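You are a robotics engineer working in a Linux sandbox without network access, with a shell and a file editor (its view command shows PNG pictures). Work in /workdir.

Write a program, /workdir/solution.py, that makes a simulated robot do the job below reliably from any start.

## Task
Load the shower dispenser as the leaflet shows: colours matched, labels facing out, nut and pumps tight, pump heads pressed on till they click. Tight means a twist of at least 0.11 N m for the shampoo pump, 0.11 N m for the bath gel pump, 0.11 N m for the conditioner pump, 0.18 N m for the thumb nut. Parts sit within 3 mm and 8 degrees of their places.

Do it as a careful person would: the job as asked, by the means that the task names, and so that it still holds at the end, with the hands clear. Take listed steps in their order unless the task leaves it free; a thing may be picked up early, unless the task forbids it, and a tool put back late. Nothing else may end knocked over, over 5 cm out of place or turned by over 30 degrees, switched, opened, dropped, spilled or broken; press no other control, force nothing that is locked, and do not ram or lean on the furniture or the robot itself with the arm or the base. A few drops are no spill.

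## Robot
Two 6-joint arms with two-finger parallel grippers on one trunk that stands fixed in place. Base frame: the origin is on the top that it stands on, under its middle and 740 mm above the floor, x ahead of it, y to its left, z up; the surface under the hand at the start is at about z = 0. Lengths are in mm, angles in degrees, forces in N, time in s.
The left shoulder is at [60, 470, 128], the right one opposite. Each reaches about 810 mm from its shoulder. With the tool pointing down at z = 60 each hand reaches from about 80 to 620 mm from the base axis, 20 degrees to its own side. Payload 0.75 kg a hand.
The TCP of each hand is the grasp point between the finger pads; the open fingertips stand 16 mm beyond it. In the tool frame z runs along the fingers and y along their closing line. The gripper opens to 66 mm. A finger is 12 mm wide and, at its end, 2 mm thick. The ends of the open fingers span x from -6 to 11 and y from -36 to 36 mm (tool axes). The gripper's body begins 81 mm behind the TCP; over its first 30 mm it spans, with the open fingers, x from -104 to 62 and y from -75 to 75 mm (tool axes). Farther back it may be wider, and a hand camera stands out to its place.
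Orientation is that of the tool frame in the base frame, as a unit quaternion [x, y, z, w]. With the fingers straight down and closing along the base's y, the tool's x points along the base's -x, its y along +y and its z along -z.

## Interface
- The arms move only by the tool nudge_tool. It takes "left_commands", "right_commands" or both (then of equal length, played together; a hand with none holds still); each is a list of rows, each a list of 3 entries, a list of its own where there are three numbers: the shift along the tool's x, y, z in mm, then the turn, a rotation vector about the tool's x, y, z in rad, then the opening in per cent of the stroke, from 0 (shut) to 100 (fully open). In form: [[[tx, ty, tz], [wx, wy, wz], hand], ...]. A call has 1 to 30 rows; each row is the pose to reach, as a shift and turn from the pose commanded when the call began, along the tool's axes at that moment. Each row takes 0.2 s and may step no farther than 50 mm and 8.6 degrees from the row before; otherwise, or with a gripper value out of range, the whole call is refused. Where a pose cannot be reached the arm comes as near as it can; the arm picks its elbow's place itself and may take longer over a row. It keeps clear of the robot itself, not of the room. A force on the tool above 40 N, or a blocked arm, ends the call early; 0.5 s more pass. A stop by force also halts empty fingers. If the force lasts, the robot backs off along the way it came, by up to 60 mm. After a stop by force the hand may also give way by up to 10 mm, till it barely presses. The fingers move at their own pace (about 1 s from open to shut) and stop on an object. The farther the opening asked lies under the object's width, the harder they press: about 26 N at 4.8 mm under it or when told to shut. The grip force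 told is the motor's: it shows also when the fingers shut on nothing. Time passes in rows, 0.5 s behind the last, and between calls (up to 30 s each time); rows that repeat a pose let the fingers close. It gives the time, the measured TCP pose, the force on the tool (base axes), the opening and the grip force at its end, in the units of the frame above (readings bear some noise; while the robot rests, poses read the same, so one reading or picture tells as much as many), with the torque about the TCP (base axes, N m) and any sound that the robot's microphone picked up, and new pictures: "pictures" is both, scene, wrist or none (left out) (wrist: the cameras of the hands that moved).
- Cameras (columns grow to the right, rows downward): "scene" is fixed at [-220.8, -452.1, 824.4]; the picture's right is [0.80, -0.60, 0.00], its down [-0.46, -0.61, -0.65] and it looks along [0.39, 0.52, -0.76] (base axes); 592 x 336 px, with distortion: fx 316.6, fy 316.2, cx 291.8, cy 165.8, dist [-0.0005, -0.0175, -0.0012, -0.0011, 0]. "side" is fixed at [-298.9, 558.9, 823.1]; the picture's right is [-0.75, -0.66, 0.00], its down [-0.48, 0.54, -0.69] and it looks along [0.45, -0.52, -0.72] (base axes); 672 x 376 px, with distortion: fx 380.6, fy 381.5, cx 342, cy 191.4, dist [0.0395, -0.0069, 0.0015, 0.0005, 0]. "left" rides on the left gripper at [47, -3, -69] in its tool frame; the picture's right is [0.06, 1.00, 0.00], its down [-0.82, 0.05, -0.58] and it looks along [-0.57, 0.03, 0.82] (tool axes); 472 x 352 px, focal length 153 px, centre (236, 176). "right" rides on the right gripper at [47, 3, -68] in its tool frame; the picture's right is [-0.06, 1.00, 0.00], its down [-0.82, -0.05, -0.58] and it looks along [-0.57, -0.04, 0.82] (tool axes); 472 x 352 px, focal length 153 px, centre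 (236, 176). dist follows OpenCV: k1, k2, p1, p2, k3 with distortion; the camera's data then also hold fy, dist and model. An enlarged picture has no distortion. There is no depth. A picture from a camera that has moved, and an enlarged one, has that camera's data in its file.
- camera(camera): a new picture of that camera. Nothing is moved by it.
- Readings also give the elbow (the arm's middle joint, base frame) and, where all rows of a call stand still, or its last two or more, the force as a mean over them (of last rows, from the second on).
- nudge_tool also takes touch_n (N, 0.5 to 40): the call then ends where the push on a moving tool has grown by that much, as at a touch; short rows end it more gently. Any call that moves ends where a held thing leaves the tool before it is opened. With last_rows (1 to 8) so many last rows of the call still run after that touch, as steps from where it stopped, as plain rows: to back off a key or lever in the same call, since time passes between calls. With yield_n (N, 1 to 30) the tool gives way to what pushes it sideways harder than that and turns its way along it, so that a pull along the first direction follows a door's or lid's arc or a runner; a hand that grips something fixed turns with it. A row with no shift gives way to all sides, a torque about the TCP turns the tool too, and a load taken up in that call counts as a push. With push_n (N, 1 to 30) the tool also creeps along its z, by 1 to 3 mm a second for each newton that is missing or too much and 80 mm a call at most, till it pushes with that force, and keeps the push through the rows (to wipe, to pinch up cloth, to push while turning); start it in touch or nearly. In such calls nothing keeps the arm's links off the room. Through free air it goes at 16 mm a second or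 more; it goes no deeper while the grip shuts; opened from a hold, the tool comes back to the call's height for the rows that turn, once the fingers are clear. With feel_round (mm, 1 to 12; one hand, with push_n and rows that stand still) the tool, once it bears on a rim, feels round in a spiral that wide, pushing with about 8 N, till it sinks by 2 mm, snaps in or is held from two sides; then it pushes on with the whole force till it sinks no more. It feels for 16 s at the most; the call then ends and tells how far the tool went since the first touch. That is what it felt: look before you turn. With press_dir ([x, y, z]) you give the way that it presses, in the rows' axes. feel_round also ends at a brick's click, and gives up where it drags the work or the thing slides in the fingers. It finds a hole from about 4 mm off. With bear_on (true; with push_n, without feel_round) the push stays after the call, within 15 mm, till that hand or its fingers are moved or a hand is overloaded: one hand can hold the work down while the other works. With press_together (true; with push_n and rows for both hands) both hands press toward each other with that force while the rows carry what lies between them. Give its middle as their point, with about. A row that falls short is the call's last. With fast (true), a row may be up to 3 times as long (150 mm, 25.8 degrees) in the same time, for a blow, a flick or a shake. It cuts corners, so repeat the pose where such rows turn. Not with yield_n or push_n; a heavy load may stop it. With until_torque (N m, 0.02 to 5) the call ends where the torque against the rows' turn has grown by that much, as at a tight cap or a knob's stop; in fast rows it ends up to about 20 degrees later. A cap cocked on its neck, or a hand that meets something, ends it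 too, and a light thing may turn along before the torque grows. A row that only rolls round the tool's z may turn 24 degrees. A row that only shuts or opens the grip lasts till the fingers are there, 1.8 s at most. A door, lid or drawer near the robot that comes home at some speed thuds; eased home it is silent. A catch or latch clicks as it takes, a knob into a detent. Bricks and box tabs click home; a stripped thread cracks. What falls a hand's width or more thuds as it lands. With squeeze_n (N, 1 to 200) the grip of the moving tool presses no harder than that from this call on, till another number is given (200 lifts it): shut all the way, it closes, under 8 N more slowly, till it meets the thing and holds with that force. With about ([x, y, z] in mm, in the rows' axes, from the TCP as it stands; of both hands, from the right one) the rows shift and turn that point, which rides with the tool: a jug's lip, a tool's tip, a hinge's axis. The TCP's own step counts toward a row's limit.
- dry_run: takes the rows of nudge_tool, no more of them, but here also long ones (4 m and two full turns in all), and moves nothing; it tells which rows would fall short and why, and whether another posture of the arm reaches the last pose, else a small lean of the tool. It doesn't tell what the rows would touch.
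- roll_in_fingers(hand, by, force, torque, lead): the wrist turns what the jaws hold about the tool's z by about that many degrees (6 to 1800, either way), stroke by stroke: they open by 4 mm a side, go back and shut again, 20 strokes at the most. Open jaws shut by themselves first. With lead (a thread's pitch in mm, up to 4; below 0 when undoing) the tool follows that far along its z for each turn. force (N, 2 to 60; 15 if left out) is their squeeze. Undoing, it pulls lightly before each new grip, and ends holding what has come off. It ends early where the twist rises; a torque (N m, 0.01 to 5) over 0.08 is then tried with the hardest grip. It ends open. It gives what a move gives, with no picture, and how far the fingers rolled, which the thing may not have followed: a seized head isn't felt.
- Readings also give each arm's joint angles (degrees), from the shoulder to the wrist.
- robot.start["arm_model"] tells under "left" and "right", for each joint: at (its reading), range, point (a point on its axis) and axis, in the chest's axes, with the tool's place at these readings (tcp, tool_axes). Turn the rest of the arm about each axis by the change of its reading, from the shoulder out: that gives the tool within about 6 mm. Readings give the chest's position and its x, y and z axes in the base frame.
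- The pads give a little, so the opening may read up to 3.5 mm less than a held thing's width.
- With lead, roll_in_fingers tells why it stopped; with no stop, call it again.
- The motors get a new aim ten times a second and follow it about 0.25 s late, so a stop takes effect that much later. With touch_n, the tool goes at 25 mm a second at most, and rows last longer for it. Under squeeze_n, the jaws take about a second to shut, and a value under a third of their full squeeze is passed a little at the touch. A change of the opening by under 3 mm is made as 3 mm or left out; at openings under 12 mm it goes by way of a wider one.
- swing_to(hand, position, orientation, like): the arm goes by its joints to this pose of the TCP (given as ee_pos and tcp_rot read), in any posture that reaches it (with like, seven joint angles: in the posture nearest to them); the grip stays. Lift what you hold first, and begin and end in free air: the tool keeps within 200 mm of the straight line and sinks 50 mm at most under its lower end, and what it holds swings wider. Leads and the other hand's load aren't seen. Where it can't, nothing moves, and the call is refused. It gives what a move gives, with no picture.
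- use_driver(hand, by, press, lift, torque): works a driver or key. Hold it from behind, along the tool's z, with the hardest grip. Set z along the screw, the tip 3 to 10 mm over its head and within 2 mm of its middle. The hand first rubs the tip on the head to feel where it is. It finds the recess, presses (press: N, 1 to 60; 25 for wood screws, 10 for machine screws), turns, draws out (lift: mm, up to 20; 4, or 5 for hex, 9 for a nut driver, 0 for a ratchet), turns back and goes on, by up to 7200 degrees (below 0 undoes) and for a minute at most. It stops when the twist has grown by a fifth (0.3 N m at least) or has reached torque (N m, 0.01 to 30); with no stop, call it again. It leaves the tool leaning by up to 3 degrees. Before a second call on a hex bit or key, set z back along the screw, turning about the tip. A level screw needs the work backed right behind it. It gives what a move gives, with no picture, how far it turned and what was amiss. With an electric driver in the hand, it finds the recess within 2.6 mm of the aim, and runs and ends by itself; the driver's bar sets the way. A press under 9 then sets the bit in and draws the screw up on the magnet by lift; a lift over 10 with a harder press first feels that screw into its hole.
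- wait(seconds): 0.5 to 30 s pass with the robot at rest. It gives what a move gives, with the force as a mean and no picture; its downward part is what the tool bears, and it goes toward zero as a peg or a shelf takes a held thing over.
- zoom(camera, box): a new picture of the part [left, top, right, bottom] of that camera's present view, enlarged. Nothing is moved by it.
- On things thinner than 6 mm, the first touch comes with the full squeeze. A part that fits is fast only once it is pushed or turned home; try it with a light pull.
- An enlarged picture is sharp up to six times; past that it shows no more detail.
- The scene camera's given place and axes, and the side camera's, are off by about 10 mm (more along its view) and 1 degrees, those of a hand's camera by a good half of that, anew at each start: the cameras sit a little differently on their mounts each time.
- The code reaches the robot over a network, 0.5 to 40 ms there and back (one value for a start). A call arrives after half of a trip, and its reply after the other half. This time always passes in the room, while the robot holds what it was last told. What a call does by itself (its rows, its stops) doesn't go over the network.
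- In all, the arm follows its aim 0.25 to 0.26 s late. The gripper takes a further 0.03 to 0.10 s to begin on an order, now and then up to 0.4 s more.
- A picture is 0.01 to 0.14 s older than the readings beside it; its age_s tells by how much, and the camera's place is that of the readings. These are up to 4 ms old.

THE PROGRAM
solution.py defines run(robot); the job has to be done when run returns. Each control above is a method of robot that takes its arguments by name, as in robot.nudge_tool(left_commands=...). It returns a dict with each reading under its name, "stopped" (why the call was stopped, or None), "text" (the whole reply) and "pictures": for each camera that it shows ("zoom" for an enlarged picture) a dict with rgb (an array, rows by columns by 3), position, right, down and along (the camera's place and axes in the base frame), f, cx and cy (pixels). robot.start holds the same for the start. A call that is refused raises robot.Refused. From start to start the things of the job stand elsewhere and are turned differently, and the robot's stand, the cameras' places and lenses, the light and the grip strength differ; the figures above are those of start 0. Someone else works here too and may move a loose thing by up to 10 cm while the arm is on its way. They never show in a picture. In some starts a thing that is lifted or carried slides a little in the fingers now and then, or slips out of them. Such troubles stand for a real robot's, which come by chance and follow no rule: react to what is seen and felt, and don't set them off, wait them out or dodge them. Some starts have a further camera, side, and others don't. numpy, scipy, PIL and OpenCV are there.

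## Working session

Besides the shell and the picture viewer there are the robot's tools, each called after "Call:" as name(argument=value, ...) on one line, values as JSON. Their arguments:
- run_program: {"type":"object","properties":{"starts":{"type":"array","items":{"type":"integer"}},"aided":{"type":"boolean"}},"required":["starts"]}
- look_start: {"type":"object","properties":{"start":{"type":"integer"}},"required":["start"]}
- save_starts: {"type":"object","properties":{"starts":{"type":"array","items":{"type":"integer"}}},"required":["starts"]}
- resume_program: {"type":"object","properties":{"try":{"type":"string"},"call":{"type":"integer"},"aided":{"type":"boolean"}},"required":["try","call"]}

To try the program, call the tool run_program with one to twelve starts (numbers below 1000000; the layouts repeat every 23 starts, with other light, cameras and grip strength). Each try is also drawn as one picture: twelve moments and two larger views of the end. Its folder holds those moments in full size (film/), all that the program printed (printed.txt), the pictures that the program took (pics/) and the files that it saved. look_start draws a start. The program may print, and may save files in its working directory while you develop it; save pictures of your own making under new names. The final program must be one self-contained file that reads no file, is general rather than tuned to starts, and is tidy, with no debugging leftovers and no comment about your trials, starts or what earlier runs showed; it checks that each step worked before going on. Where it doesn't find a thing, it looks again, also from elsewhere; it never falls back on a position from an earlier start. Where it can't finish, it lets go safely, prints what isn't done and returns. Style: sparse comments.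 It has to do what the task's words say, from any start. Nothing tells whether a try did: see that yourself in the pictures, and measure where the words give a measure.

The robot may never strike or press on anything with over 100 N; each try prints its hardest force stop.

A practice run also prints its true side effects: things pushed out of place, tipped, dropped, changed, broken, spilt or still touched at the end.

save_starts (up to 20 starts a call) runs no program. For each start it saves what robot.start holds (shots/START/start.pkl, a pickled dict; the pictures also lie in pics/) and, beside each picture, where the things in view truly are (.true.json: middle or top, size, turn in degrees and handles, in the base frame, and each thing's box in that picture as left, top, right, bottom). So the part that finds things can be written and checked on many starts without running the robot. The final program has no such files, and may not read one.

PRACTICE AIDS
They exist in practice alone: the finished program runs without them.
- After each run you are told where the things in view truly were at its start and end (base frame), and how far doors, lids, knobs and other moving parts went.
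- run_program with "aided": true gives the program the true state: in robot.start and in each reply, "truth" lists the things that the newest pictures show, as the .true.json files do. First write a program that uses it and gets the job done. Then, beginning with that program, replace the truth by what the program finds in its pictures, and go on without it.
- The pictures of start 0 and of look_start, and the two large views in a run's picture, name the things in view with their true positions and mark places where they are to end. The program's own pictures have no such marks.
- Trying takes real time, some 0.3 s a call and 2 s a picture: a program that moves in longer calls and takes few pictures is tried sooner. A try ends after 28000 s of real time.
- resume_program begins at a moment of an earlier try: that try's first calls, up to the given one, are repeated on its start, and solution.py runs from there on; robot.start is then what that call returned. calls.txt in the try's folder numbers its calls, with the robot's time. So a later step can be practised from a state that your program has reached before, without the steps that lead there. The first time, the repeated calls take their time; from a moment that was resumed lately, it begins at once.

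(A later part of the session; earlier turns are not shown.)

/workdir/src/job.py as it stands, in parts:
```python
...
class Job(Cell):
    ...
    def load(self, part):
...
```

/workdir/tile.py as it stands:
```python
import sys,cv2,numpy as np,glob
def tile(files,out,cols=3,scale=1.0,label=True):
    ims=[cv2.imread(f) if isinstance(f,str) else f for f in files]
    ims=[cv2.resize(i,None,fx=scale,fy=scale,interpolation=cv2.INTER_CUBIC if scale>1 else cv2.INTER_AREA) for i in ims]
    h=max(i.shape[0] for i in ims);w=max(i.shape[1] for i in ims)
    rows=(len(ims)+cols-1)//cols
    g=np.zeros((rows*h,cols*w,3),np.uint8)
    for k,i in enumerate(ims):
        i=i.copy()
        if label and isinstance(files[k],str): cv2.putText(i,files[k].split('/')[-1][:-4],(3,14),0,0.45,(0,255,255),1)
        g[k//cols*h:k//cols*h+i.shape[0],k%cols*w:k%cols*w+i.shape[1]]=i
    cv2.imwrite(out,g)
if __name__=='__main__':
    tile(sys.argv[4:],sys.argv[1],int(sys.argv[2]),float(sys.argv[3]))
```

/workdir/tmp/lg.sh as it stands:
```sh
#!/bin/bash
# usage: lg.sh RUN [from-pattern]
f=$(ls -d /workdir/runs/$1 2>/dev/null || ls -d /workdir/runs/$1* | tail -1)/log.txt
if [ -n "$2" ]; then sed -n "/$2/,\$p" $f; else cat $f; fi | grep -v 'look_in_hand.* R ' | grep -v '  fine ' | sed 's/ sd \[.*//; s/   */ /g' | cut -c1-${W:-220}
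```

```bash
cd /workdir; for s in 23 24 25 26 27 28 29 30 31 32 33 34; do echo -n "$s: "; awk '/> screw nut/{s=1} /== done nut/{s=0} s&&/set_opening 0.0/{f=$NF} s&&/note (bear|draw_up|stroke)/{ for(i=1;i<=NF;i++) if($i=="tw") tw=$(i+1); y=$(NF-1); if($4=="draw_up"||$4=="stroke"){ if(n<14&&($4=="draw_up"||n>0)){printf "%s%s/%s ", ($4=="stroke"?"|":""), tw, y+0; n++} } } END{print f}' runs/047_start$s/log.txt; done; grep -c . runs/047_start30/log.txt; W=200 tmp/lg.sh 047_start30 '> take right bath gel head' | grep -v 'fit#' | grep -v '< home'| head -70
```

```text
23: 0.30/212 0.29/212 0.24/216 0.28/214 0.27/211 |0.36/209 26N
24: 0.27/81 0.28/79 0.25/77 |-0.00/89 0.30/82 0.27/83 0.27/82 |0.40/77 28N
25: 0.27/84 0.28/80 0.30/78 |0.36/76 24N
26: 0.25/64 0.30/61 0.30/63 |0.40/56 33N
27: 0.24/21 0.24/21 0.27/20 |0.38/9 25N
28: 0.30/87 0.30/86 0.30/86 0.29/85 0.28/86 0.30/87 0.32/83 0.40/81 |0.00/78 0.25/78 0.29/78 0.35/75 0.29/75 0.44/78 30N
29: 0.24/127 0.25/34 0.33/37 0.25/36 |0.35/29 33N
30: 0.25/86 0.30/86 0.27/86 0.27/87 0.26/88 0.26/85 0.25/89 0.26/87 0.25/87 0.30/85 |0.25/80 26N
31: 0.25/87 0.31/84 0.30/83 0.25/85 0.33/79 |0.42/72 24N
32: 0.26/2 0.27/0 0.30/-5 |0.39/-7 29N
33: 0.30/255 0.31/254 0.27/253 |0.00/246 0.27/246 0.38/246 0.33/246 0.32/266 0.36/257 0.25/264 0.31/255 |0.00/259 0.25/266 0.31/253 26N
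34: 0.25/-22 0.29/-24 0.34/-26 0.29/-23 0.25/-23 0.31/-24 0.27/-24 0.26/-22 0.25/-22 0.28/-24 0.25/-24 0.27/-23 |-0.17/-17 0.28/-25 33N
1292
1160 936.8 > take right bath gel head {T([ 2.1 1.2 24. ] y-150 l180), 25.2, 7, T([0. 0. 0.] y0 l0)}
1163 940.6 < go right T([ 31.3 -283.6 63.9] y-154 l180) q[ 99. -23. 146. -0. 57. 73.]
1165 941.4 < settle True [0.6 1.4 0.4 | 0.3 -0.2 -0.2]
1168 943.1 < settle True [-0.1 -0.9 -1.6 | -0.6 -0.0 0.3]
1172 945.5 < settle True [-0.1 -0.1 0.4 | -0.5 0.1 -0.0]
1173 946.6 < set_opening 0.0 -> 23.5 26N
1178 951.3 < go right T([168.3 -48.4 207.5] y-149 l180) q[76. 15. 74. -0. 91. 44.]
1178 951.3 > line_up right (10, 3) [0. 0. 0.]
1182 953.5 < settle True [-0.6 0.1 1.3 | 0.2 -0.0 0.1]
1187 956.3 < settle True [0.1 -0.1 -0.1 | -0.0 0.1 -0.0]
1190 956.3 > slide_in right T([169.3 -48.3 164.4] y-149 l179)
1191 958.5 note slide_in 7.75 10.54 tq 0.04 tw -0.04 F [1.5, 6.8, 7.4]
1192 959.4 note slide_in 3.0 6.45 tq -0.01 tw -0.01 F [0.8, 5.8, 12.0]
1192 959.4 < slide_in True
1192 959.4 > press right T([169.3 -48.3 164.4] y-149 l179)
1193 960.4 note press 3.0 5.35 tq 0.01 tw 0.01 F [1.1, 6.0, 17.3]
1194 961.3 ! nudge_tool None ['heard: snap']
1194 961.3 note press 6.0 1.03 tq -0.03 tw 0.01 F [1.2, 3.3, 11.2]
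1195 962.2 note press 9.0 0.82 tq -0.04 tw 0.01 F [2.1, 10.2, 19.2]
1195 962.2 < press True
1195 962.2 > let_go right 45
1197 964.1 < set_opening 33.2 -> 33.5 0N
1198 965.2 > check right bath gel head 0 2.2
1198 965.2 > measure right bath gel head 0
1203 968.7 < go right T([ 94. 0.1 254.1] y-120 l165) q[89. 14. 69. -7. 85. 29.]
1205 968.7 note measure 0.81 [-0.1 0.02 0.51] [ 0.97 -0.15 0.1 ] tq -0.03 tw -0.02 F [-0.3, 2.4, -2.9]
1205 968.7 == done bath gel head
1205 968.7 == checkpoint head_orange call 1205
1205 968.7 > do conditioner head
1205 968.7 > load conditioner head
1205 968.7 > bring conditioner head
1205 968.7 > inspect conditioner head
1208 972.6 < go right T([ 66.9 -191.3 147.5] y-91 l180) q[ 88. -13. 120. 0. 73. -1.]
1212 972.6 < plan_to_seat {1.0, right, {T([ 2.1 1.2 24. ] y-150 l180), 25.2, 7, T([0. 0. 0.] y0 l0)}, T([ 167.1 -110.1 141.6] y1 l0)}
1212 972.6 > take right conditioner head {T([ 2.1 1.2 24. ] y-150 l180), 25.2, 7, T([0. 0. 0.] y0 l0)}
1215 976.2 < go right T([ 65.3 -233.9 64.1] y-156 l180) q[ 89. -13. 138. -0. 56. 65.]
1216 976.2 > recover conditioner head the conditioner head is not where it was
1217 977.0 < set_opening 41.0 -> 41.0 0N
1218 978.3 > load conditioner head
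1218 978.3 > bring conditioner head
1221 981.4 < go right T([ 66.5 -190. 275. ] y-91 l180) q[ 89. -14. 96. -0. 98. -1.]
1225 983.8 < go right T([ -42.1 -248.6 258.8] y-113 l165) q[125. -28. 112. -13. 88. 57.]
1229 986.3 < go right T([ 173.2 -249.5 258.8] y-69 l165) q[ 53. -26. 111. 13. 88. -58.]
1230 986.3 patches #1 conditioner head [[121.0, -209.0, 19.0], [175.0, -90.0, 137.0], [140.0, -90.0, 39.0]] truth {'c': [111.0, -207.0, 11.0], 'tilt': 0, 'yaw': -27.0, 'z': [0.0, 21.0]}
1233 991.5 < go right T([ 162.5 -235.2 149.9] y-40 l150) q[ 43. -17. 129. 31. 75. -107.]
1238 996.8 < go right T([ 73.9 -219.5 149.9] y-167 l150) q[110. -18. 130. -31. 75. 107.]
1242 1000.5 < go right T([ 134.3 -165.7 153.8] y-103 l180) q[ 76. -6. 112. -0. 75. -0.]
1243 1000.5 > make_out conditioner head [ 121.36 -208.75 18.78] (.., .., ..)
1243 1000.5 patches #2 conditioner head [[122.0, -208.0, 14.0]] truth {'c': [111.0, -207.0, 11.0], 'tilt': 0, 'yaw': -27.0, 'z': [0.0, 21.0]}
1243 1000.5 note make_out 0.87 0.35 [ 125.78 -210.18 -0.41] -0.47 tq -0.01 tw -0.08 F [-0.9, -5.1, -1.3]
1243 1000.5 note make_out 0.45 167.1 [ 129.72 -211.05 26.03] 3.19 tq -0.01 tw -0.08 F [-0.9, -5.1, -1.3]
1243 1000.5 note make_out 0.87 0.35 [ 125.77 -210.18 -0.4 ] -0.46 tq -0.01 tw -0.08 F [-0.9, -5.1, -1.3]
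1243 1000.5 note make_out 0.42 165.08 [ 126.28 -214.1 26.5 ] 3.47 tq -0.01 tw -0.08 F [-0.9, -5.1, -1.3]
1243 1000.5 note make_out 0.34 102.59 [ 132.5 -201.59 14.78] -1.7 tq -0.01 tw -0.08 F [-0.9, -5.1, -1.3]
1243 1000.5 note make_out 0.34 82.49 [ 122.66 -220.35 11.25] 0.41 tq -0.01 tw -0.08 F [-0.9, -5.1, -1.3]
1243 1000.5 < make_out True
1243 1000.5 < make_out T([ 125.8 -210.2 -0.4] y-27 l0) mid [ 116. -205. 10.] truth {'c': [111.0, -207.0, 11.0], 'tilt': 0, 'yaw': -27.0, 'z': [0.0, 21.0]}
1243 1000.5 > inspect conditioner head
1246 1012.8 < go right T([ 139.4 -167.3 145.6] y-104 l180) q[ 75. -6. 114. 0. 73. -1.]
1250 1012.8 < plan_to_seat {1.2, right, {T([-2.1 1.2 24. ] y-30 l180), 25.2, 7, T([0. 0. 0.] y0 l0)}, T([ 167.1 -110.1 141.6] y1 l0)}
1250 1012.8 > take right conditioner head {T([-2.1 1.2 24. ] y-30 l180), 25.2, 7, T([0. 0. 0.] y0 l0)}
1253 1016.0 < go right T([ 124.6 -208.6 63.7] y-57 l180) q[ 76. -7. 131. -0. 56. -47.]
1255 1017.0 < settle True [0.1 1.1 1.4 | 0.2 -0.3 -0.3]
1257 1018.0 < settle True [0.1 1.2 0.4 | 0.1 0.0 0.2]
1262 1021.0 < settle True [-0.2 0.0 -0.6 | -0.3 0.3 -0.1]
1263 1021.9 < set_opening 0.0 -> 23.5 26N
1268 1025.8 < go right T([ 166.5 -109.8 208.4] y-30 l179) q[ 74. 3. 90. -0. 86. -77.]
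1268 1025.8 > line_up right (10, 3) [0. 0. 0.]
1274 1029.4 < settle True [-0.1 0.3 0.7 | -0.0 -0.0 -0.1]
1279 1032.0 < settle True [0.1 0.2 1.1 | 0.2 -0.1 0.1]
```

```bash
cd /workdir; cat tmp/fits.py; W=110 tmp/lg.sh 047_start30 '> take right bath gel head' | grep -E 'fit#.* (home None|view None|measure)' | grep -v ' R '; python - <<'E'
import pickle
c=pickle.load(open('/workdir/runs/047_start30/calls.pkl','rb'))
print(len(c))
E
```

```text
import sys,cv2,numpy as np; sys.path[:0]=['.']
run=sys.argv[1]; ims=[]
for n in sys.argv[2:]:
    im=cv2.imread(f'runs/{run}/fits/{int(n):03d}.jpg')
    for k in range(0,im.shape[1],472):
        x=im[:,k:k+472].copy(); cv2.putText(x,n,(3,14),0,.5,(0,255,255),1); ims.append(x)
from tile import tile
tile(ims,'tmp/a.png',3)
1181 951.3 fit#383 home None 0.68 n1444 [-0.0 0.2 -0.6 | 0.0 0.0 0.1]
1185 953.5 fit#388 home None 0.72 n1188 [0.7 0.1 -0.9 | -0.0 0.4 -0.3]
1190 956.3 fit#393 home None 0.74 n1134 [0.3 -0.2 0.8 | 0.0 0.0 0.0]
1200 965.2 fit#396 view None 0.75 n1753 [0.0 1.1 1.4 | -0.3 0.2 -0.2]
1205 968.7 fit#398 view None 0.78 n1520 [0.4 1.2 0.8 | -0.3 0.4 -0.5]
1205 968.7 fit#400 measure orange 0.81 n634 [-0.1 0.0 0.5 | 1.0 -0.1 0.1]
1271 1025.8 fit#447 home None 0.84 n1075 [-2.0 1.7 0.8 | -0.2 -0.4 -0.2]
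1277 1029.4 fit#452 home None 0.87 n989 [0.1 0.3 -0.1 | -0.0 -0.0 -0.0]
1282 1032.0 fit#457 home None 0.86 n940 [-0.2 0.0 -0.3 | -0.1 0.0 -0.0]
1292 1040.9 fit#460 view None 0.91 n810 [-1.8 1.5 1.7 | -0.2 -0.4 -0.3]
1297 1045.8 fit#462 view None 0.83 n1111 [-0.1 1.2 0.4 | -0.3 0.1 -0.3]
1297 1045.8 fit#464 measure pink 0.85 n643 [0.2 -0.0 -0.1 | 0.4 0.8 0.1]
1300
```

```bash
cd /workdir; python tmp/fits.py 047_start30 369 383 393 396 398
```

```text
(no output)
```

View /workdir/tmp/a.png

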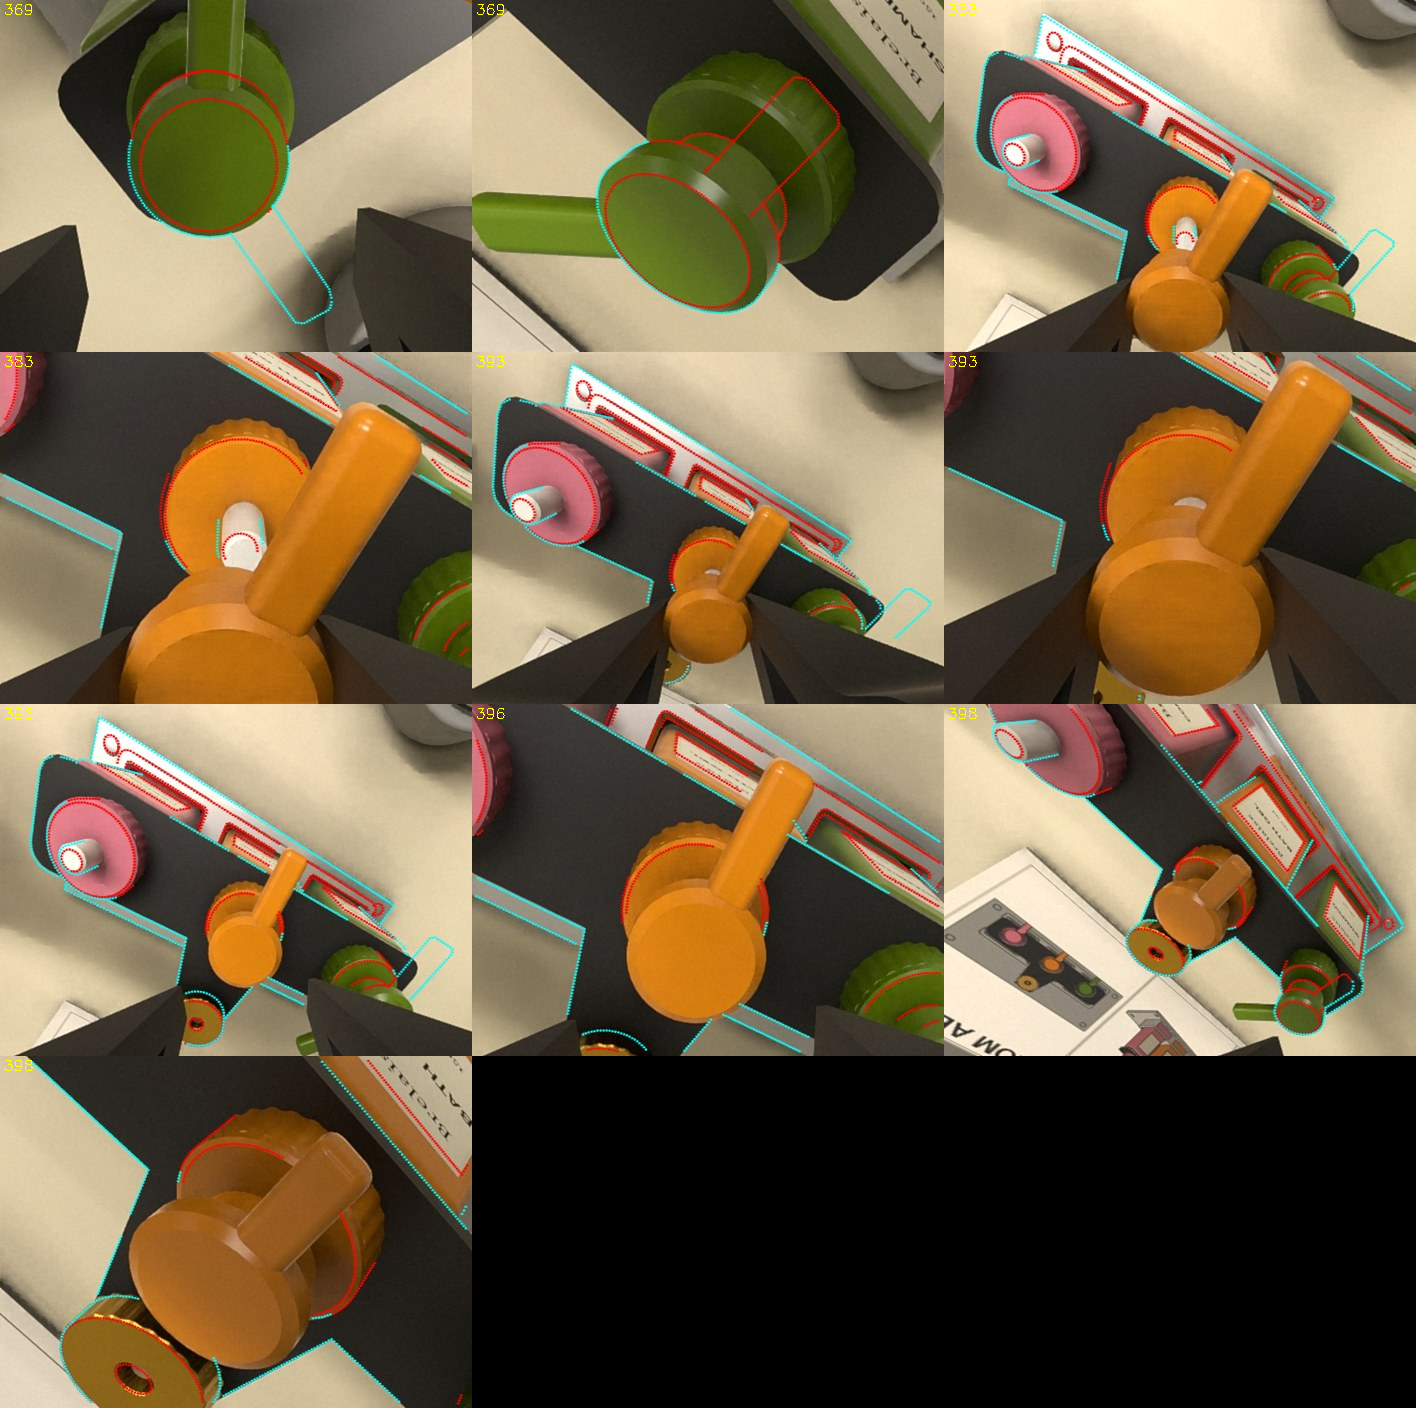

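```bash
cd /workdir; python tmp/fits.py 047_start30 329 332 338; grep '< spot' runs/047_start30/log.txt; cat src/find.py; sed -n '/^def fit/,$p' src/vis.py
```

```text
  93  78.1   < spot shampoo bottle T([184.1 197.   -0.3] y16 l0)
  93  78.1   < spot bath gel bottle T([113.9 127.5   0.2] y4 l0)
  93  78.1   < spot conditioner bottle T([264.3 214.4   0.5] y-170 l0)
  93  78.1   < spot shampoo pump T([ 228.7 -380.2  113.4] y-21 l0)
  93  78.1   < spot bath gel pump T([ 227.  -255.9  113. ] y8 l0)
  93  78.1   < spot conditioner pump T([ 227.4 -318.6  114.3] y-14 l0)
  93  78.1   < spot yoke T([-23.1 185.8   6.2] y-3 l0)
  93  78.1   < spot shampoo head T([  53.8 -187.8    0.7] y-148 l0)
  93  78.1   < spot bath gel head T([  29.8 -286.     2. ] y-3 l0)
  93  78.1   < spot conditioner head T([  63.5 -236.2    1.5] y-6 l0)
  93  78.1   < spot nut T([   9.4 -116.4    0.1] y-42 l0)
from calib import *


# ---------------------------------------------------------------- finding things

def contrast(thing, pic, others=()):
    """How well the thing's colour fills its outline and ends there."""
    P, normal, outer = outline(thing, pic, [pic.fingers, *others], 1.5)
    if outer.sum() < 8:
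        return None
    uv, normal, m = pic.project(P[outer])[None], normal[outer], pic.mask(thing.tint)
    reach = max(1.5, 0.14 * norm(uv[0].std(0)))
    return float((pic.sample(m, uv - reach * normal) - pic.sample(m, uv + reach * normal)).mean())


def in_view(pic, P, others=()):
    ok = pic.inside(pic.project(P), 5)
    for other in [pic.fingers, *others]:
        if ok.any():
            ok[ok] = ~other.hides(pic.eye, P[ok], 2)
    return ok


def candidates(thing, rest, pics, others):
    """Poses, resting so, that put the thing on a patch of its colour in most pictures."""
    P = apply(rest, thing.shape.cloud(70))
    core, size = P.mean(0), np.sqrt(2 * P.var(0).sum())
    spots = []
    for pic in pics:
        _, _, stats, middles = cv2.connectedComponentsWithStats(np.uint8(pic.mask(thing.tint) > 0.42))
        p = pic.on_level(middles[1:], core[2])
        area = stats[1:, 4] / (pic.f * size / np.maximum((p - pic.eye) @ pic.T[:3, 2], 1)) ** 2
        p = p[(area > 0.2) & (area < 6) & (norm(p - pic.eye, axis=1) < 650) & (stats[1:, 4] > 5)]
        spots += list(p[in_view(pic, p, others)])
    if not spots:
        return
    spots, count = np.array(spots), len(P)
    P = np.vstack([P, apply(rest, thing.shape.cloud(50, 12, 24))])
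    turns = np.array([rz(a) for a in rad(np.arange(0, 360, 15))])
    Q = spots[:, None, None] + ((P - core) @ turns.transpose(0, 2, 1))[None]
    cover, seen = np.zeros(Q.shape[:2]), np.full(len(spots), 0.7)
    for pic in pics:
        weight = in_view(pic, spots, others) * (350 / np.maximum(norm(spots - pic.eye, axis=1), 350)) ** 3
        m = pic.sample(pic.mask(thing.tint), pic.project(Q).reshape(len(spots), -1, 2)).reshape(Q.shape[:3])
        cover, seen = cover + weight[:, None] * (m[..., :count].mean(2) - 0.8 * m[..., count:].mean(2)), seen + weight
    cover /= seen[:, None]
    for _ in range(4):
        i, k = np.unravel_index(cover.argmax(), cover.shape)
        if cover[i, k] > 0.08:
            yield pose(spots[i] - turns[k] @ core, turns[k]) @ rest, spots[i], size
        cover[norm(spots - spots[i], axis=1) < size] = 0


def detect(thing, rest, pics, others, allowed):
    """The likeliest pose of a thing that rests so, and a score for it (0 to 1)."""
    best = None, 0.0
    for T, spot, size in candidates(thing, rest, pics, others):
        near = sorted((p for p in pics if in_view(p, spot[None], others)[0]), key=lambda p: norm(p.eye - spot))[:4]
        x, _ = rough_fit([thing.at(T)], near, spread(3 + size / 6, 2, 0.3, 14), spot, others, 200)
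        T = motion(x, spot) @ T
        scores = [c for c in (contrast(thing.at(T), p, others) for p in near) if c is not None]
        score = sum(scores) / (len(scores) + 0.5)
        if score > best[1] and allowed(T):
            best = T, score
    return best


def evidence(thing, pic, P, others, backdrop):
    """How much of the thing's colour shows at the points (n x m x 3), and where nothing else can hide or feign it."""
    span = np.ptp(thing.shape.points, axis=0).max() * pic.f / min(350, norm(pic.eye - P.mean((0, 1))))
    closed = cv2.morphologyEx(pic.mask(thing.tint), cv2.MORPH_CLOSE, cv2.getStructuringElement(cv2.MORPH_ELLIPSE, (int(0.15 * span) * 2 + 1,) * 2))
    uv = pic.project(P)
    shown, valid = pic.sample(closed, uv), pic.inside(uv)
    valid[valid] = in_view(pic, P[valid], others)
    for other in backdrop:
        valid[valid] = ~other.hides(pic.eye, pic.on_level(uv[valid], 0), 4)
    return shown, valid


def patches(thing, pics, grid, others, backdrop):
    """Middles of the places in a lattice where most pictures show the thing's colour; likeliest first."""
    span, total, seen = np.ptp(thing.shape.points, axis=0).max(), 0, 0.7
    for pic in pics:
        shown, valid = evidence(thing, pic, grid, others, backdrop)
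        weight = valid * (350 / np.maximum(norm(grid - pic.eye, axis=2), 350)) ** 3
        total, seen = total + weight * ramp(shown, 0.3, 0.8), seen + weight
    spots, score = grid[total > 1.05], (total / seen)[total > 1.05]
    while len(spots) and score.max() > 0.3:
        near = norm(spots - spots[score.argmax()], axis=1) < span + 10
        yield np.average(spots[near], 0, np.maximum(score[near] - 0.75 * score.max(), 0))
        score[near] = 0


def postures(thing, pics, middle, spins, others, backdrop):
    """Poses near a middle, of any slant and unlike each other, whose shadow pictures match the thing's colour best."""
    shape = thing.shape
    core, cell = shape.cloud(70).mean(0), norm(np.ptp(shape.points, axis=0)) / 44
    turns = np.array([rz(a) @ ry(b) @ rz(c) for b in rad(range(0, 181, 12)) for c in spins
                      for a in np.linspace(0, 2 * np.pi, 1 + int(29 * np.sin(b)), endpoint=False)])
    score, pull, hold = np.zeros(len(turns)), np.zeros((len(turns), 3)), 0.01 * np.eye(3)
    for pic in pics:
        axes = np.linalg.svd((middle - pic.eye)[None])[2][1:]
        way, cells = (middle - pic.eye) / norm(middle - pic.eye) ** 2, np.dstack(np.mgrid[-40:41, -40:41][::-1])
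        shown, valid = evidence(thing, pic, middle + cell * cells @ axes, others, backdrop)
        field, hold = np.float32((shown - 0.55) * valid), hold + axes.T @ axes
        for k, R in enumerate(turns):
            shadow = np.zeros((57, 57), np.float32)
            for P in ((s.points - core) @ R.T for s in shape.solids):
                uv = P @ axes.T / (1 + P @ way)[:, None] / cell
                cv2.fillConvexPoly(shadow, cv2.convexHull(np.int32(16 * (0.98 * uv + 28))), 1, shift=4)
            _, best, _, at = cv2.minMaxLoc(cv2.matchTemplate(field, shadow, cv2.TM_CCORR))
            score[k], pull[k] = score[k] + best, pull[k] + cell * (np.array(at) - 12) @ axes
    for _ in range(6):
        k = score.argmax()
        yield pose(middle + np.linalg.solve(hold, pull[k]) - turns[k] @ core, turns[k])
        score[((turns * turns[k]).sum(1)[:, 2 * (len(spins) == 1):] > 0.85).all(1)] = -np.inf
def fit(things, pics, cov, pivot=None, others=(), rough=False, width=None):
    """Move a rigid group of things so that its edges lie on those in the pictures."""
    pivot = things[0].T[:3, 3].copy() if pivot is None else np.asarray(pivot, float)
    x = rough_fit(things, pics, cov, pivot, others)[0] if rough else np.zeros(6)
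    prior = np.linalg.inv(cov)
    info, share, count = np.zeros((6, 6)), 0.0, 0
    for stage in range(3):
        D = motion(x, pivot)
        group = [t.at(D @ t.T) for t in things]
        rows = []
        for pic in pics:
            for t in group:
                P, normal, outer = outline(t, pic, [o for o in group if o is not t] + list(others))
                if len(P):
                    J = np.einsum('nk,nkj->nj', normal, pixel_rates(pic, P, pivot + x[:3]))
                    if width is None:
                        width = 3.0 if rough else float(np.clip(np.sqrt(((J @ cov) * J).sum(1)).mean(), 1.5, 12))
                    rows.append((J, *edge_peaks(pic, pic.project(P), normal, outer, t.tint, int(2.5 * width) + 2)))
        if not rows:
            return Fit(np.zeros(6), pivot, cov, np.zeros((6, 6)), 0.0, 0)
        J, offset, weight = (np.concatenate(v) for v in zip(*rows))
        count, dx = len(J), np.zeros(6)
        last = max(1.0, 0.45 * width) if stage < 2 else 0.8
        for sigma in np.geomspace(width, last, 8):
            miss = offset - (J @ dx)[:, None]
            w = weight * np.exp(-0.5 * (miss / sigma) ** 2)
            w = w / (w.sum(1, keepdims=True) + 0.08) / (1 + count / 150)
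            info = (J.T * w.sum(1)) @ J
            dx += np.linalg.solve(info + prior, J.T @ (w * miss).sum(1) - prior @ (x + dx))
        share = float((((abs(offset - (J @ dx)[:, None]) < 1.5) * weight).max(1) > 0.1).mean())
        x = np.r_[x[:3] + dx[:3], rotvec(rot(dx[3:]) @ rot(x[3:]))]
        width = max(1.3, last)
    return Fit(x, pivot, np.linalg.inv(info + prior), info, share, count)


def refit(things, pics, near, wide, pivot, others):
    """Fit things that are most likely near their given pose, but may have moved."""
    close = fit(things, pics, near, pivot, others)
    far = close if close.share > 0.92 else fit(things, pics, wide, pivot, others, True)
    return far if far.share > close.share + 0.06 else close


def fit_apart(things, pics, cov, pivot, others):
    """Fit things to pictures whose cameras are each a little off; gives the move and the share of edges found."""
    fits = [fit(things, [pic], cov, pivot, [pic.fingers, *others], True) for pic in pics]
    W = [f.share ** 4 * np.linalg.solve(np.eye(6) + f.info @ spread(2, 2, 0.5, 0.5), f.info) for f in fits]
    x = np.linalg.solve(sum(W) + 0.01 * np.linalg.inv(cov), sum(w @ f.x for w, f in zip(W, fits)))
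    return motion(x, pivot), sum(f.share * f.count for f in fits) / (sum(f.count for f in fits) + 20)
```

View /workdir/tmp/a.png

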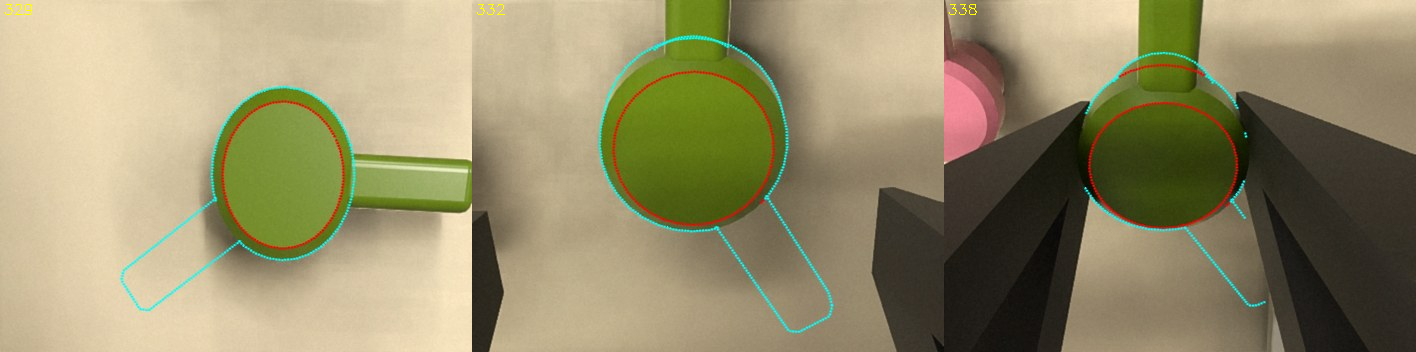

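```bash
cd /workdir; sed -n '1,/^def fit/p' src/vis.py
```

```text
from geo import *


# ---------------------------------------------------------------- shapes

class Solid:
    """Convex piece. It hides what is behind it; with rim, its outline is an edge."""

    def __init__(self, points, rim=True):
        self.points, self.rim = np.asarray(points, float), rim
        self.planes = np.unique(ConvexHull(self.points).equations.round(4), axis=0)
        self.mid = (self.points.min(0) + self.points.max(0)) / 2
        self.radius = norm(self.points - self.mid, axis=1).max()

    def crossed(self, eye, P, grow):
        """Where the rays from the eye (0) to the points (1) enter it; inf if they miss."""
        out = np.full(len(P), np.inf)
        d = P - eye
        near = norm(np.cross(d, self.mid - eye), axis=1) < (self.radius + grow + 1) * norm(d, axis=1)
        if near.any():
            rate = d[near] @ self.planes[:, :3].T
            t = (grow - self.planes[:, :3] @ eye - self.planes[:, 3]) / np.where(abs(rate) < 1e-9, 1e-9, rate)
            enter, leave = np.where(rate < -1e-9, t, 0).max(1), np.where(rate >= -1e-9, t, np.inf).min(1)
            out[near] = np.where(enter < leave, enter, np.inf)
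        return out


class Shape:
    """Convex pieces and sharp edges; an edge is (from, to, normal of each face, outline only). A plate may have holes."""

    def __init__(self, solids, edges=(), holes=()):
        self.solids, self.holes = solids, holes
        self.edges = np.array([np.hstack(e) for e in edges]).reshape(-1, 13)
        self.points = np.vstack([s.points for s in solids])

    def distance(self, P, within=30):
        """At most the distance of each point from the shape; below zero inside it."""
        out = np.full(len(P), np.inf)
        for s in self.solids:
            d = norm(P - s.mid, axis=1) - s.radius
            near = d < within
            d[near] = np.maximum(d[near], (P[near] @ s.planes[:, :3].T + s.planes[:, 3]).max(1))
            out = np.minimum(out, d)
        return out

    def cloud(self, count, near=-np.inf, far=0.0):
        """Scattered points at a distance between near and far."""
        pad = np.array([far, far, 0])
        P = np.random.default_rng(0).uniform(self.points.min(0) - pad, self.points.max(0) + pad, (20 * count, 3))
        d = self.distance(P)
        return P[(d > near) & (d < far)][:count]


def ring(r, z, at=(0, 0), n=32):
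    a = np.arange(n) * 2 * np.pi / n
    r = r * (1 + np.pi ** 2 / 3 / n ** 2)
    return np.c_[at[0] + r * np.cos(a), at[1] + r * np.sin(a), np.full(n, z)]


def oblong(x0, x1, y0, y1, z, r=0.0):
    a = np.linspace(0, np.pi / 2, 4 if r else 1)
    corners = [(x1 - r, y1 - r), (x0 + r, y1 - r), (x0 + r, y0 + r), (x1 - r, y0 + r)]
    return np.array([(x + r * np.cos(b), y + r * np.sin(b), z)
                     for k, (x, y) in enumerate(corners) for b in a + k * np.pi / 2])


def turned(profile, at=(0, 0), rim=True):
    return Solid(np.vstack([ring(r, z, at) for r, z in profile]), rim)


def block(x0, x1, y0, y1, z0, z1, r=0.0, rim=True):
    return Solid(np.vstack([oblong(x0, x1, y0, y1, z, r) for z in (z0, z1)]), rim)


def border(loop, first=(0, 1), second=(1, 0), outline=False):
    """Edges of a level loop (anticlockwise); each face's normal is given as (outward, up)."""
    edges = []
    for a, b in zip(loop, np.roll(loop, -1, 0)):
        out = np.cross(b - a, [0, 0, 1]) / norm(b - a)
        edges.append((a, b, *(n[0] * out + [0, 0, n[1]] for n in (first, second)), outline))
    return edges


class Thing:
    def __init__(self, shape, T, tint=None):
        self.shape, self.T, self.tint = shape, T, tint

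    def at(self, T):
        return Thing(self.shape, T, self.tint)

    def corners(self):
        return apply(self.T, self.shape.points)

    def hides(self, eye, P, grow):
        Ti = inv(self.T)
        eye, P = apply(Ti, eye), apply(Ti, P)
        hidden = np.min([s.crossed(eye, P, grow) for s in self.shape.solids], 0) < 1
        for at, r in self.shape.holes:
            t = np.minimum((np.unique(self.shape.points[:, 2])[:, None] - eye[2]) / np.minimum(P[:, 2] - eye[2], -1e-3), 1)
            hidden &= (norm(eye[:2] + t[..., None] * (P - eye)[:, :2] - at, axis=2) > r - grow).any(0)
        return hidden

    def distance(self, P):
        return self.shape.distance(apply(inv(self.T), P)).min()


# ---------------------------------------------------------------- pictures

COLOURS = {'green': 'shampoo', 'orange': 'bath gel', 'pink': 'conditioner'}


def table_colour(images):
    """Log red/green, green/blue and brightness of the commonest light colour."""
    c = np.log(np.concatenate([cv2.blur(np.float32(im), (3, 3))[:150:2, ::2].reshape(-1, 3) for im in images]) + 4)
    c = np.c_[c[:, 0] - c[:, 1], c[:, 1] - c[:, 2], c.max(1)]
    c = c[c[:, 2] > np.percentile(c[:, 2], 45)]
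    usual = np.median(c, 0)
    return np.median(c[norm(c[:, :2] - usual[:2], axis=1) < 0.08], 0)


def edge_field(rgb, blur):
    """Edge directions as doubled angles, so that dark-to-light and light-to-dark add up."""
    grey = np.log(cv2.GaussianBlur(rgb.mean(2), (0, 0), 0.7) + 25)
    g = cv2.Sobel(grey, cv2.CV_32F, 1, 0) + 1j * cv2.Sobel(grey, cv2.CV_32F, 0, 1)
    g = g * g / (abs(g) ** 2 + 0.1)
    return cv2.GaussianBlur(np.float32(np.dstack([g.real, g.imag])), (0, 0), blur)


class Picture:
    def __init__(self, data, table=(0.07, 0.19, 4.9)):
        self.rgb = np.asarray(data['rgb'], np.float32)
        self.h, self.w = self.rgb.shape[:2]
        self.f, self.centre = data['f'], np.array([data['cx'], data['cy']]) - 0.5
        self.T = pose(data['position'], Rotation.from_matrix(np.c_[data['right'], data['down'], data['along']]).as_matrix())
        self.table, self.masks = table, {}

    @property
    def eye(self):
        return self.T[:3, 3]

    def project(self, P):
        c = apply(inv(self.T), P)
        return self.centre + self.f * c[..., :2] / np.maximum(c[..., 2:], 1)

    def ray(self, uv):
        uv = (np.asarray(uv, float) - self.centre) / self.f
        return np.concatenate([uv, np.ones_like(uv[..., :1])], -1) @ self.T[:3, :3].T

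    def on_level(self, uv, z):
        d = self.ray(uv)
        return self.eye + d * (z - self.eye[2]) / np.minimum(d[..., 2:], -1e-3)

    def inside(self, uv, margin=2):
        return (uv >= margin).all(-1) & (uv[..., 0] < self.w - 1 - margin) & (uv[..., 1] < self.h - 1 - margin)

    def sample(self, image, uv):
        uv = np.asarray(uv, np.float32)
        return cv2.remap(image, uv[..., 0], uv[..., 1], cv2.INTER_LINEAR, borderMode=cv2.BORDER_REPLICATE)

    def chroma(self):
        """Log red/green, green/blue and brightness, each against the table's."""
        if 'chroma' not in self.masks:
            c = np.log(cv2.GaussianBlur(self.rgb, (0, 0), 0.8) + 4)
            self.masks['chroma'] = (c[..., 0] - c[..., 1] - float(self.table[0]), c[..., 1] - c[..., 2] - float(self.table[1]),
                                    c.max(2) - float(self.table[2]))
        return self.masks['chroma']

    def mask(self, tint):
        if tint not in self.masks:
            a, b, light = self.chroma()
            redder = a - 0.28 * np.minimum(b, 1)
            self.masks[tint] = np.float32({
                'green': lambda: ramp(0.35 * b - a, 0.06, 0.3) * ramp(-a, 0, 0.06) * ramp(b, -0.05, 0.1),
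                'orange': lambda: ramp(a + 0.35 * b, 0.1, 0.6) * ramp(b, 0, 0.12) * ramp(redder, 0, 0.08),
                'pink': lambda: ramp(a, 0.08, 0.3) * ramp(0.3 * a - b, 0, 0.1),
                'brass': lambda: ramp(b, 0.15, 0.55) * ramp(a, -0.05, 0) * ramp(-redder, -0.09, -0.02),
                'wood': lambda: ramp(a, 0.06, 0.15) * ramp(b, 0.05, 0.15) * ramp(-b, -0.6, -0.4),
                'black': lambda: 0.45 * ramp(-light, 0.3, 1.6) * ramp(-b, -0.6, -0.4) + 0.55 * ramp(-np.hypot(a, b + 0.15), -0.5, -0.3)
                * np.maximum(ramp(-b, 0.04, 0.13) * ramp(-a, -0.12, -0.05) * ramp(-light, 0, 0.4), ramp(-light, 1, 1.4)),
            }[tint]())
        return self.masks[tint]


# ---------------------------------------------------------------- fitting shapes to pictures

def outline(thing, pic, others=(), step=4.0):
    """Visible edge points of a thing, their normals in the picture, and which border on the background."""
    shape, eye = thing.shape, apply(inv(thing.T), pic.eye)
    e = shape.edges
    first, second = (((eye - e[:, :3]) * e[:, k:k + 3]).sum(1) > 0 for k in (6, 9))
    keep = np.where(e[:, 12] > 0, first != second, first | second)
    A, B, outer = [e[keep, :3]], [e[keep, 3:6]], [e[keep, 12] > 0]
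    away = [e[keep, 6:9] + e[keep, 9:12]]
    for s in shape.solids:
        P = apply(thing.T, s.points)
        if s.rim and ((P - pic.eye) @ pic.T[:3, 2]).min() > 5:
            loop = s.points[cv2.convexHull(np.float32(pic.project(P)), returnPoints=False)[:, 0]]
            A, B = A + [loop], B + [np.roll(loop, -1, 0)]
            outer, away = outer + [np.ones(len(loop), bool)], away + [(loop + B[-1]) / 2 - s.mid]
    A, B, outer, away = (np.concatenate(x) for x in (A, B, outer, away))
    a, b = pic.project(apply(thing.T, A)), pic.project(apply(thing.T, B))
    length = np.minimum(norm(b - a, axis=1), 900)
    ends = np.cumsum(length)
    if not len(ends) or ends[-1] < 2 * step:
        return np.zeros((0, 3)), np.zeros((0, 2)), np.zeros(0, bool)
    along = np.arange(step / 2, ends[-1], step)
    i = np.searchsorted(ends, along)
    Q = B[i] + (A[i] - B[i]) * ((ends[i] - along) / length[i])[:, None]
    P = apply(thing.T, Q)
    uv = pic.project(P)
    normal = (b - a)[i][:, ::-1] * [1, -1] / norm((b - a)[i], axis=1)[:, None]
    side = (pic.project(apply(thing.T, Q + 0.01 * away[i])) - uv) * normal
    normal *= np.where(side.sum(1) < 0, -1, 1)[:, None]
    ok = pic.inside(uv, 4) & ((P - pic.eye) @ pic.T[:3, 2] > 10)
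    P, Q, normal, outer = P[ok], Q[ok], normal[ok], outer[i][ok]
    ok = np.ones(len(P), bool)
    if len(P) and not shape.holes:
        enter = np.min([s.crossed(eye, Q, -0.3) for s in shape.solids], 0)
        ok, outer = enter > 1, outer & np.isinf(enter)
    for other in others:
        if ok.any():
            ok[ok] = ~other.hides(pic.eye, P[ok], 0.7)
        if ok.any() and thing.tint in COLOURS and other.tint == thing.tint:
            outer = outer & ~other.hides(pic.eye, 4 * P - 3 * pic.eye, 0)
    return P[ok], normal[ok], outer[ok]


def pixel_rates(pic, P, pivot):
    """Change of each point's pixel with a shift and turn about the pivot: n x 2 x 6."""
    c = apply(inv(pic.T), P)
    R = pic.T[:3, :3].T
    G = pic.f / c[:, 2, None, None] * (R[None, :2] - (c[:, :2] / c[:, 2:])[:, :, None] * R[None, 2:])
    return np.concatenate([G, np.cross((P - pivot)[:, None], G)], 2)


def edge_peaks(pic, uv, normal, outer, tint, reach):
    """The likeliest edges across each point: their offsets and weights, n x 4."""
    s = np.arange(-reach - 1, reach + 1.01, 0.5)
    line = uv[:, None] + s[None, :, None] * normal[:, None]
    along = normal[:, None, ::-1] * [1, -1]
    c = sum(pic.sample(pic.rgb, line + k * along) for k in (-1.3, 0, 1.3)) / 3
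    c = cv2.GaussianBlur(c, (7, 1), 1.0)
    g = norm(c[:, 2:] - c[:, :-2], axis=2)
    lo, mid, hi = g[:, :-2], g[:, 1:-1], g[:, 2:]
    s = s[2:-2]
    contrast = mid / (30 + c[:, 2:-2].mean(2))
    weight = ramp(contrast, 0.025, 0.16) * (mid > lo) * (mid >= hi)
    if tint:
        within, beyond = (pic.sample(pic.mask(tint), line[:, 2:-2] + k * normal[:, None]) for k in (-2.5, 2.5))
        ends = 2 * ramp(within - beyond, 0.05, 0.45) * (1 - 0.7 * ramp(beyond, 0.45, 0.85))
        weight = weight * (0.03 + np.where(outer[:, None], ends, 0.6 * np.maximum(within, beyond)))
    offset = s + 0.25 * (hi - lo) / np.maximum(2 * mid - lo - hi, 1e-3)
    best = np.argsort(-weight * np.exp(-0.5 * (s / reach) ** 2), 1)[:, :4]
    return np.take_along_axis(offset, best, 1), np.take_along_axis(weight, best, 1)


class Fit:
    """move: correction of the things; cov: its covariance at the pivot; share: part of the edges found."""

    def __init__(self, x, pivot, cov, info, share, count):
        self.x, self.pivot, self.cov, self.info, self.share, self.count = x, pivot, cov, info, share, count
        self.move = motion(x, pivot)


def rough_fit(things, pics, cov, pivot, others=(), tries=300):
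    """Search the whole spread for the move that best lays the outlines round their colour."""
    rng = np.random.default_rng(0)
    x, scatter = np.zeros(6), np.linalg.cholesky(cov)
    prior, best = np.linalg.inv(cov), 0.0
    for stage in range(4):
        trials = x + np.vstack([np.zeros(6), rng.normal(size=(tries, 6)) @ scatter.T])
        R = Rotation.from_rotvec(trials[:, 3:]).as_matrix()
        score, count = np.zeros(len(trials)), 0
        D = motion(x, pivot)
        for pic in pics:
            for thing in things:
                P, normal, outer = outline(thing.at(D @ thing.T), pic, others, 5.0)
                keep = np.flatnonzero(outer | (thing.tint is None))
                keep = keep[::1 + len(keep) // 160]
                if len(keep) < 5:
                    continue
                P, normal = apply(inv(D), P[keep]), normal[keep]
                uv = pic.project((P - pivot) @ R.transpose(0, 2, 1) + pivot + trials[:, None, :3])
                blur = float(np.clip(0.3 * norm(uv.std(0), axis=1).mean(), 1.2, 0.25 * norm(uv[0].std(0)) + 1.2))
                if thing.tint:
                    m = cv2.GaussianBlur(pic.mask(thing.tint), (0, 0), blur)
                    score += (pic.sample(m, uv - 1.5 * blur * normal) - pic.sample(m, uv + 1.5 * blur * normal)).sum(1)
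                else:
                    doubled = np.c_[normal[:, 0] ** 2 - normal[:, 1] ** 2, 2 * normal.prod(1)]
                    score += 2 * (pic.sample(edge_field(pic.rgb, 0.5 * blur), uv) * doubled).sum((1, 2))
                count += len(keep)
        if not count:
            return np.zeros(6), 0.0
        score = score / count - 0.004 * ((trials @ prior) * trials).sum(1)
        elite = trials[np.argsort(-score)[:12]]
        x, best = elite[:3].mean(0) if stage else elite[0], score.max()
        scatter = np.linalg.cholesky(0.8 * np.cov(elite.T) + 0.12 * scatter @ scatter.T)
    return x, best


def fit(things, pics, cov, pivot=None, others=(), rough=False, width=None):
```

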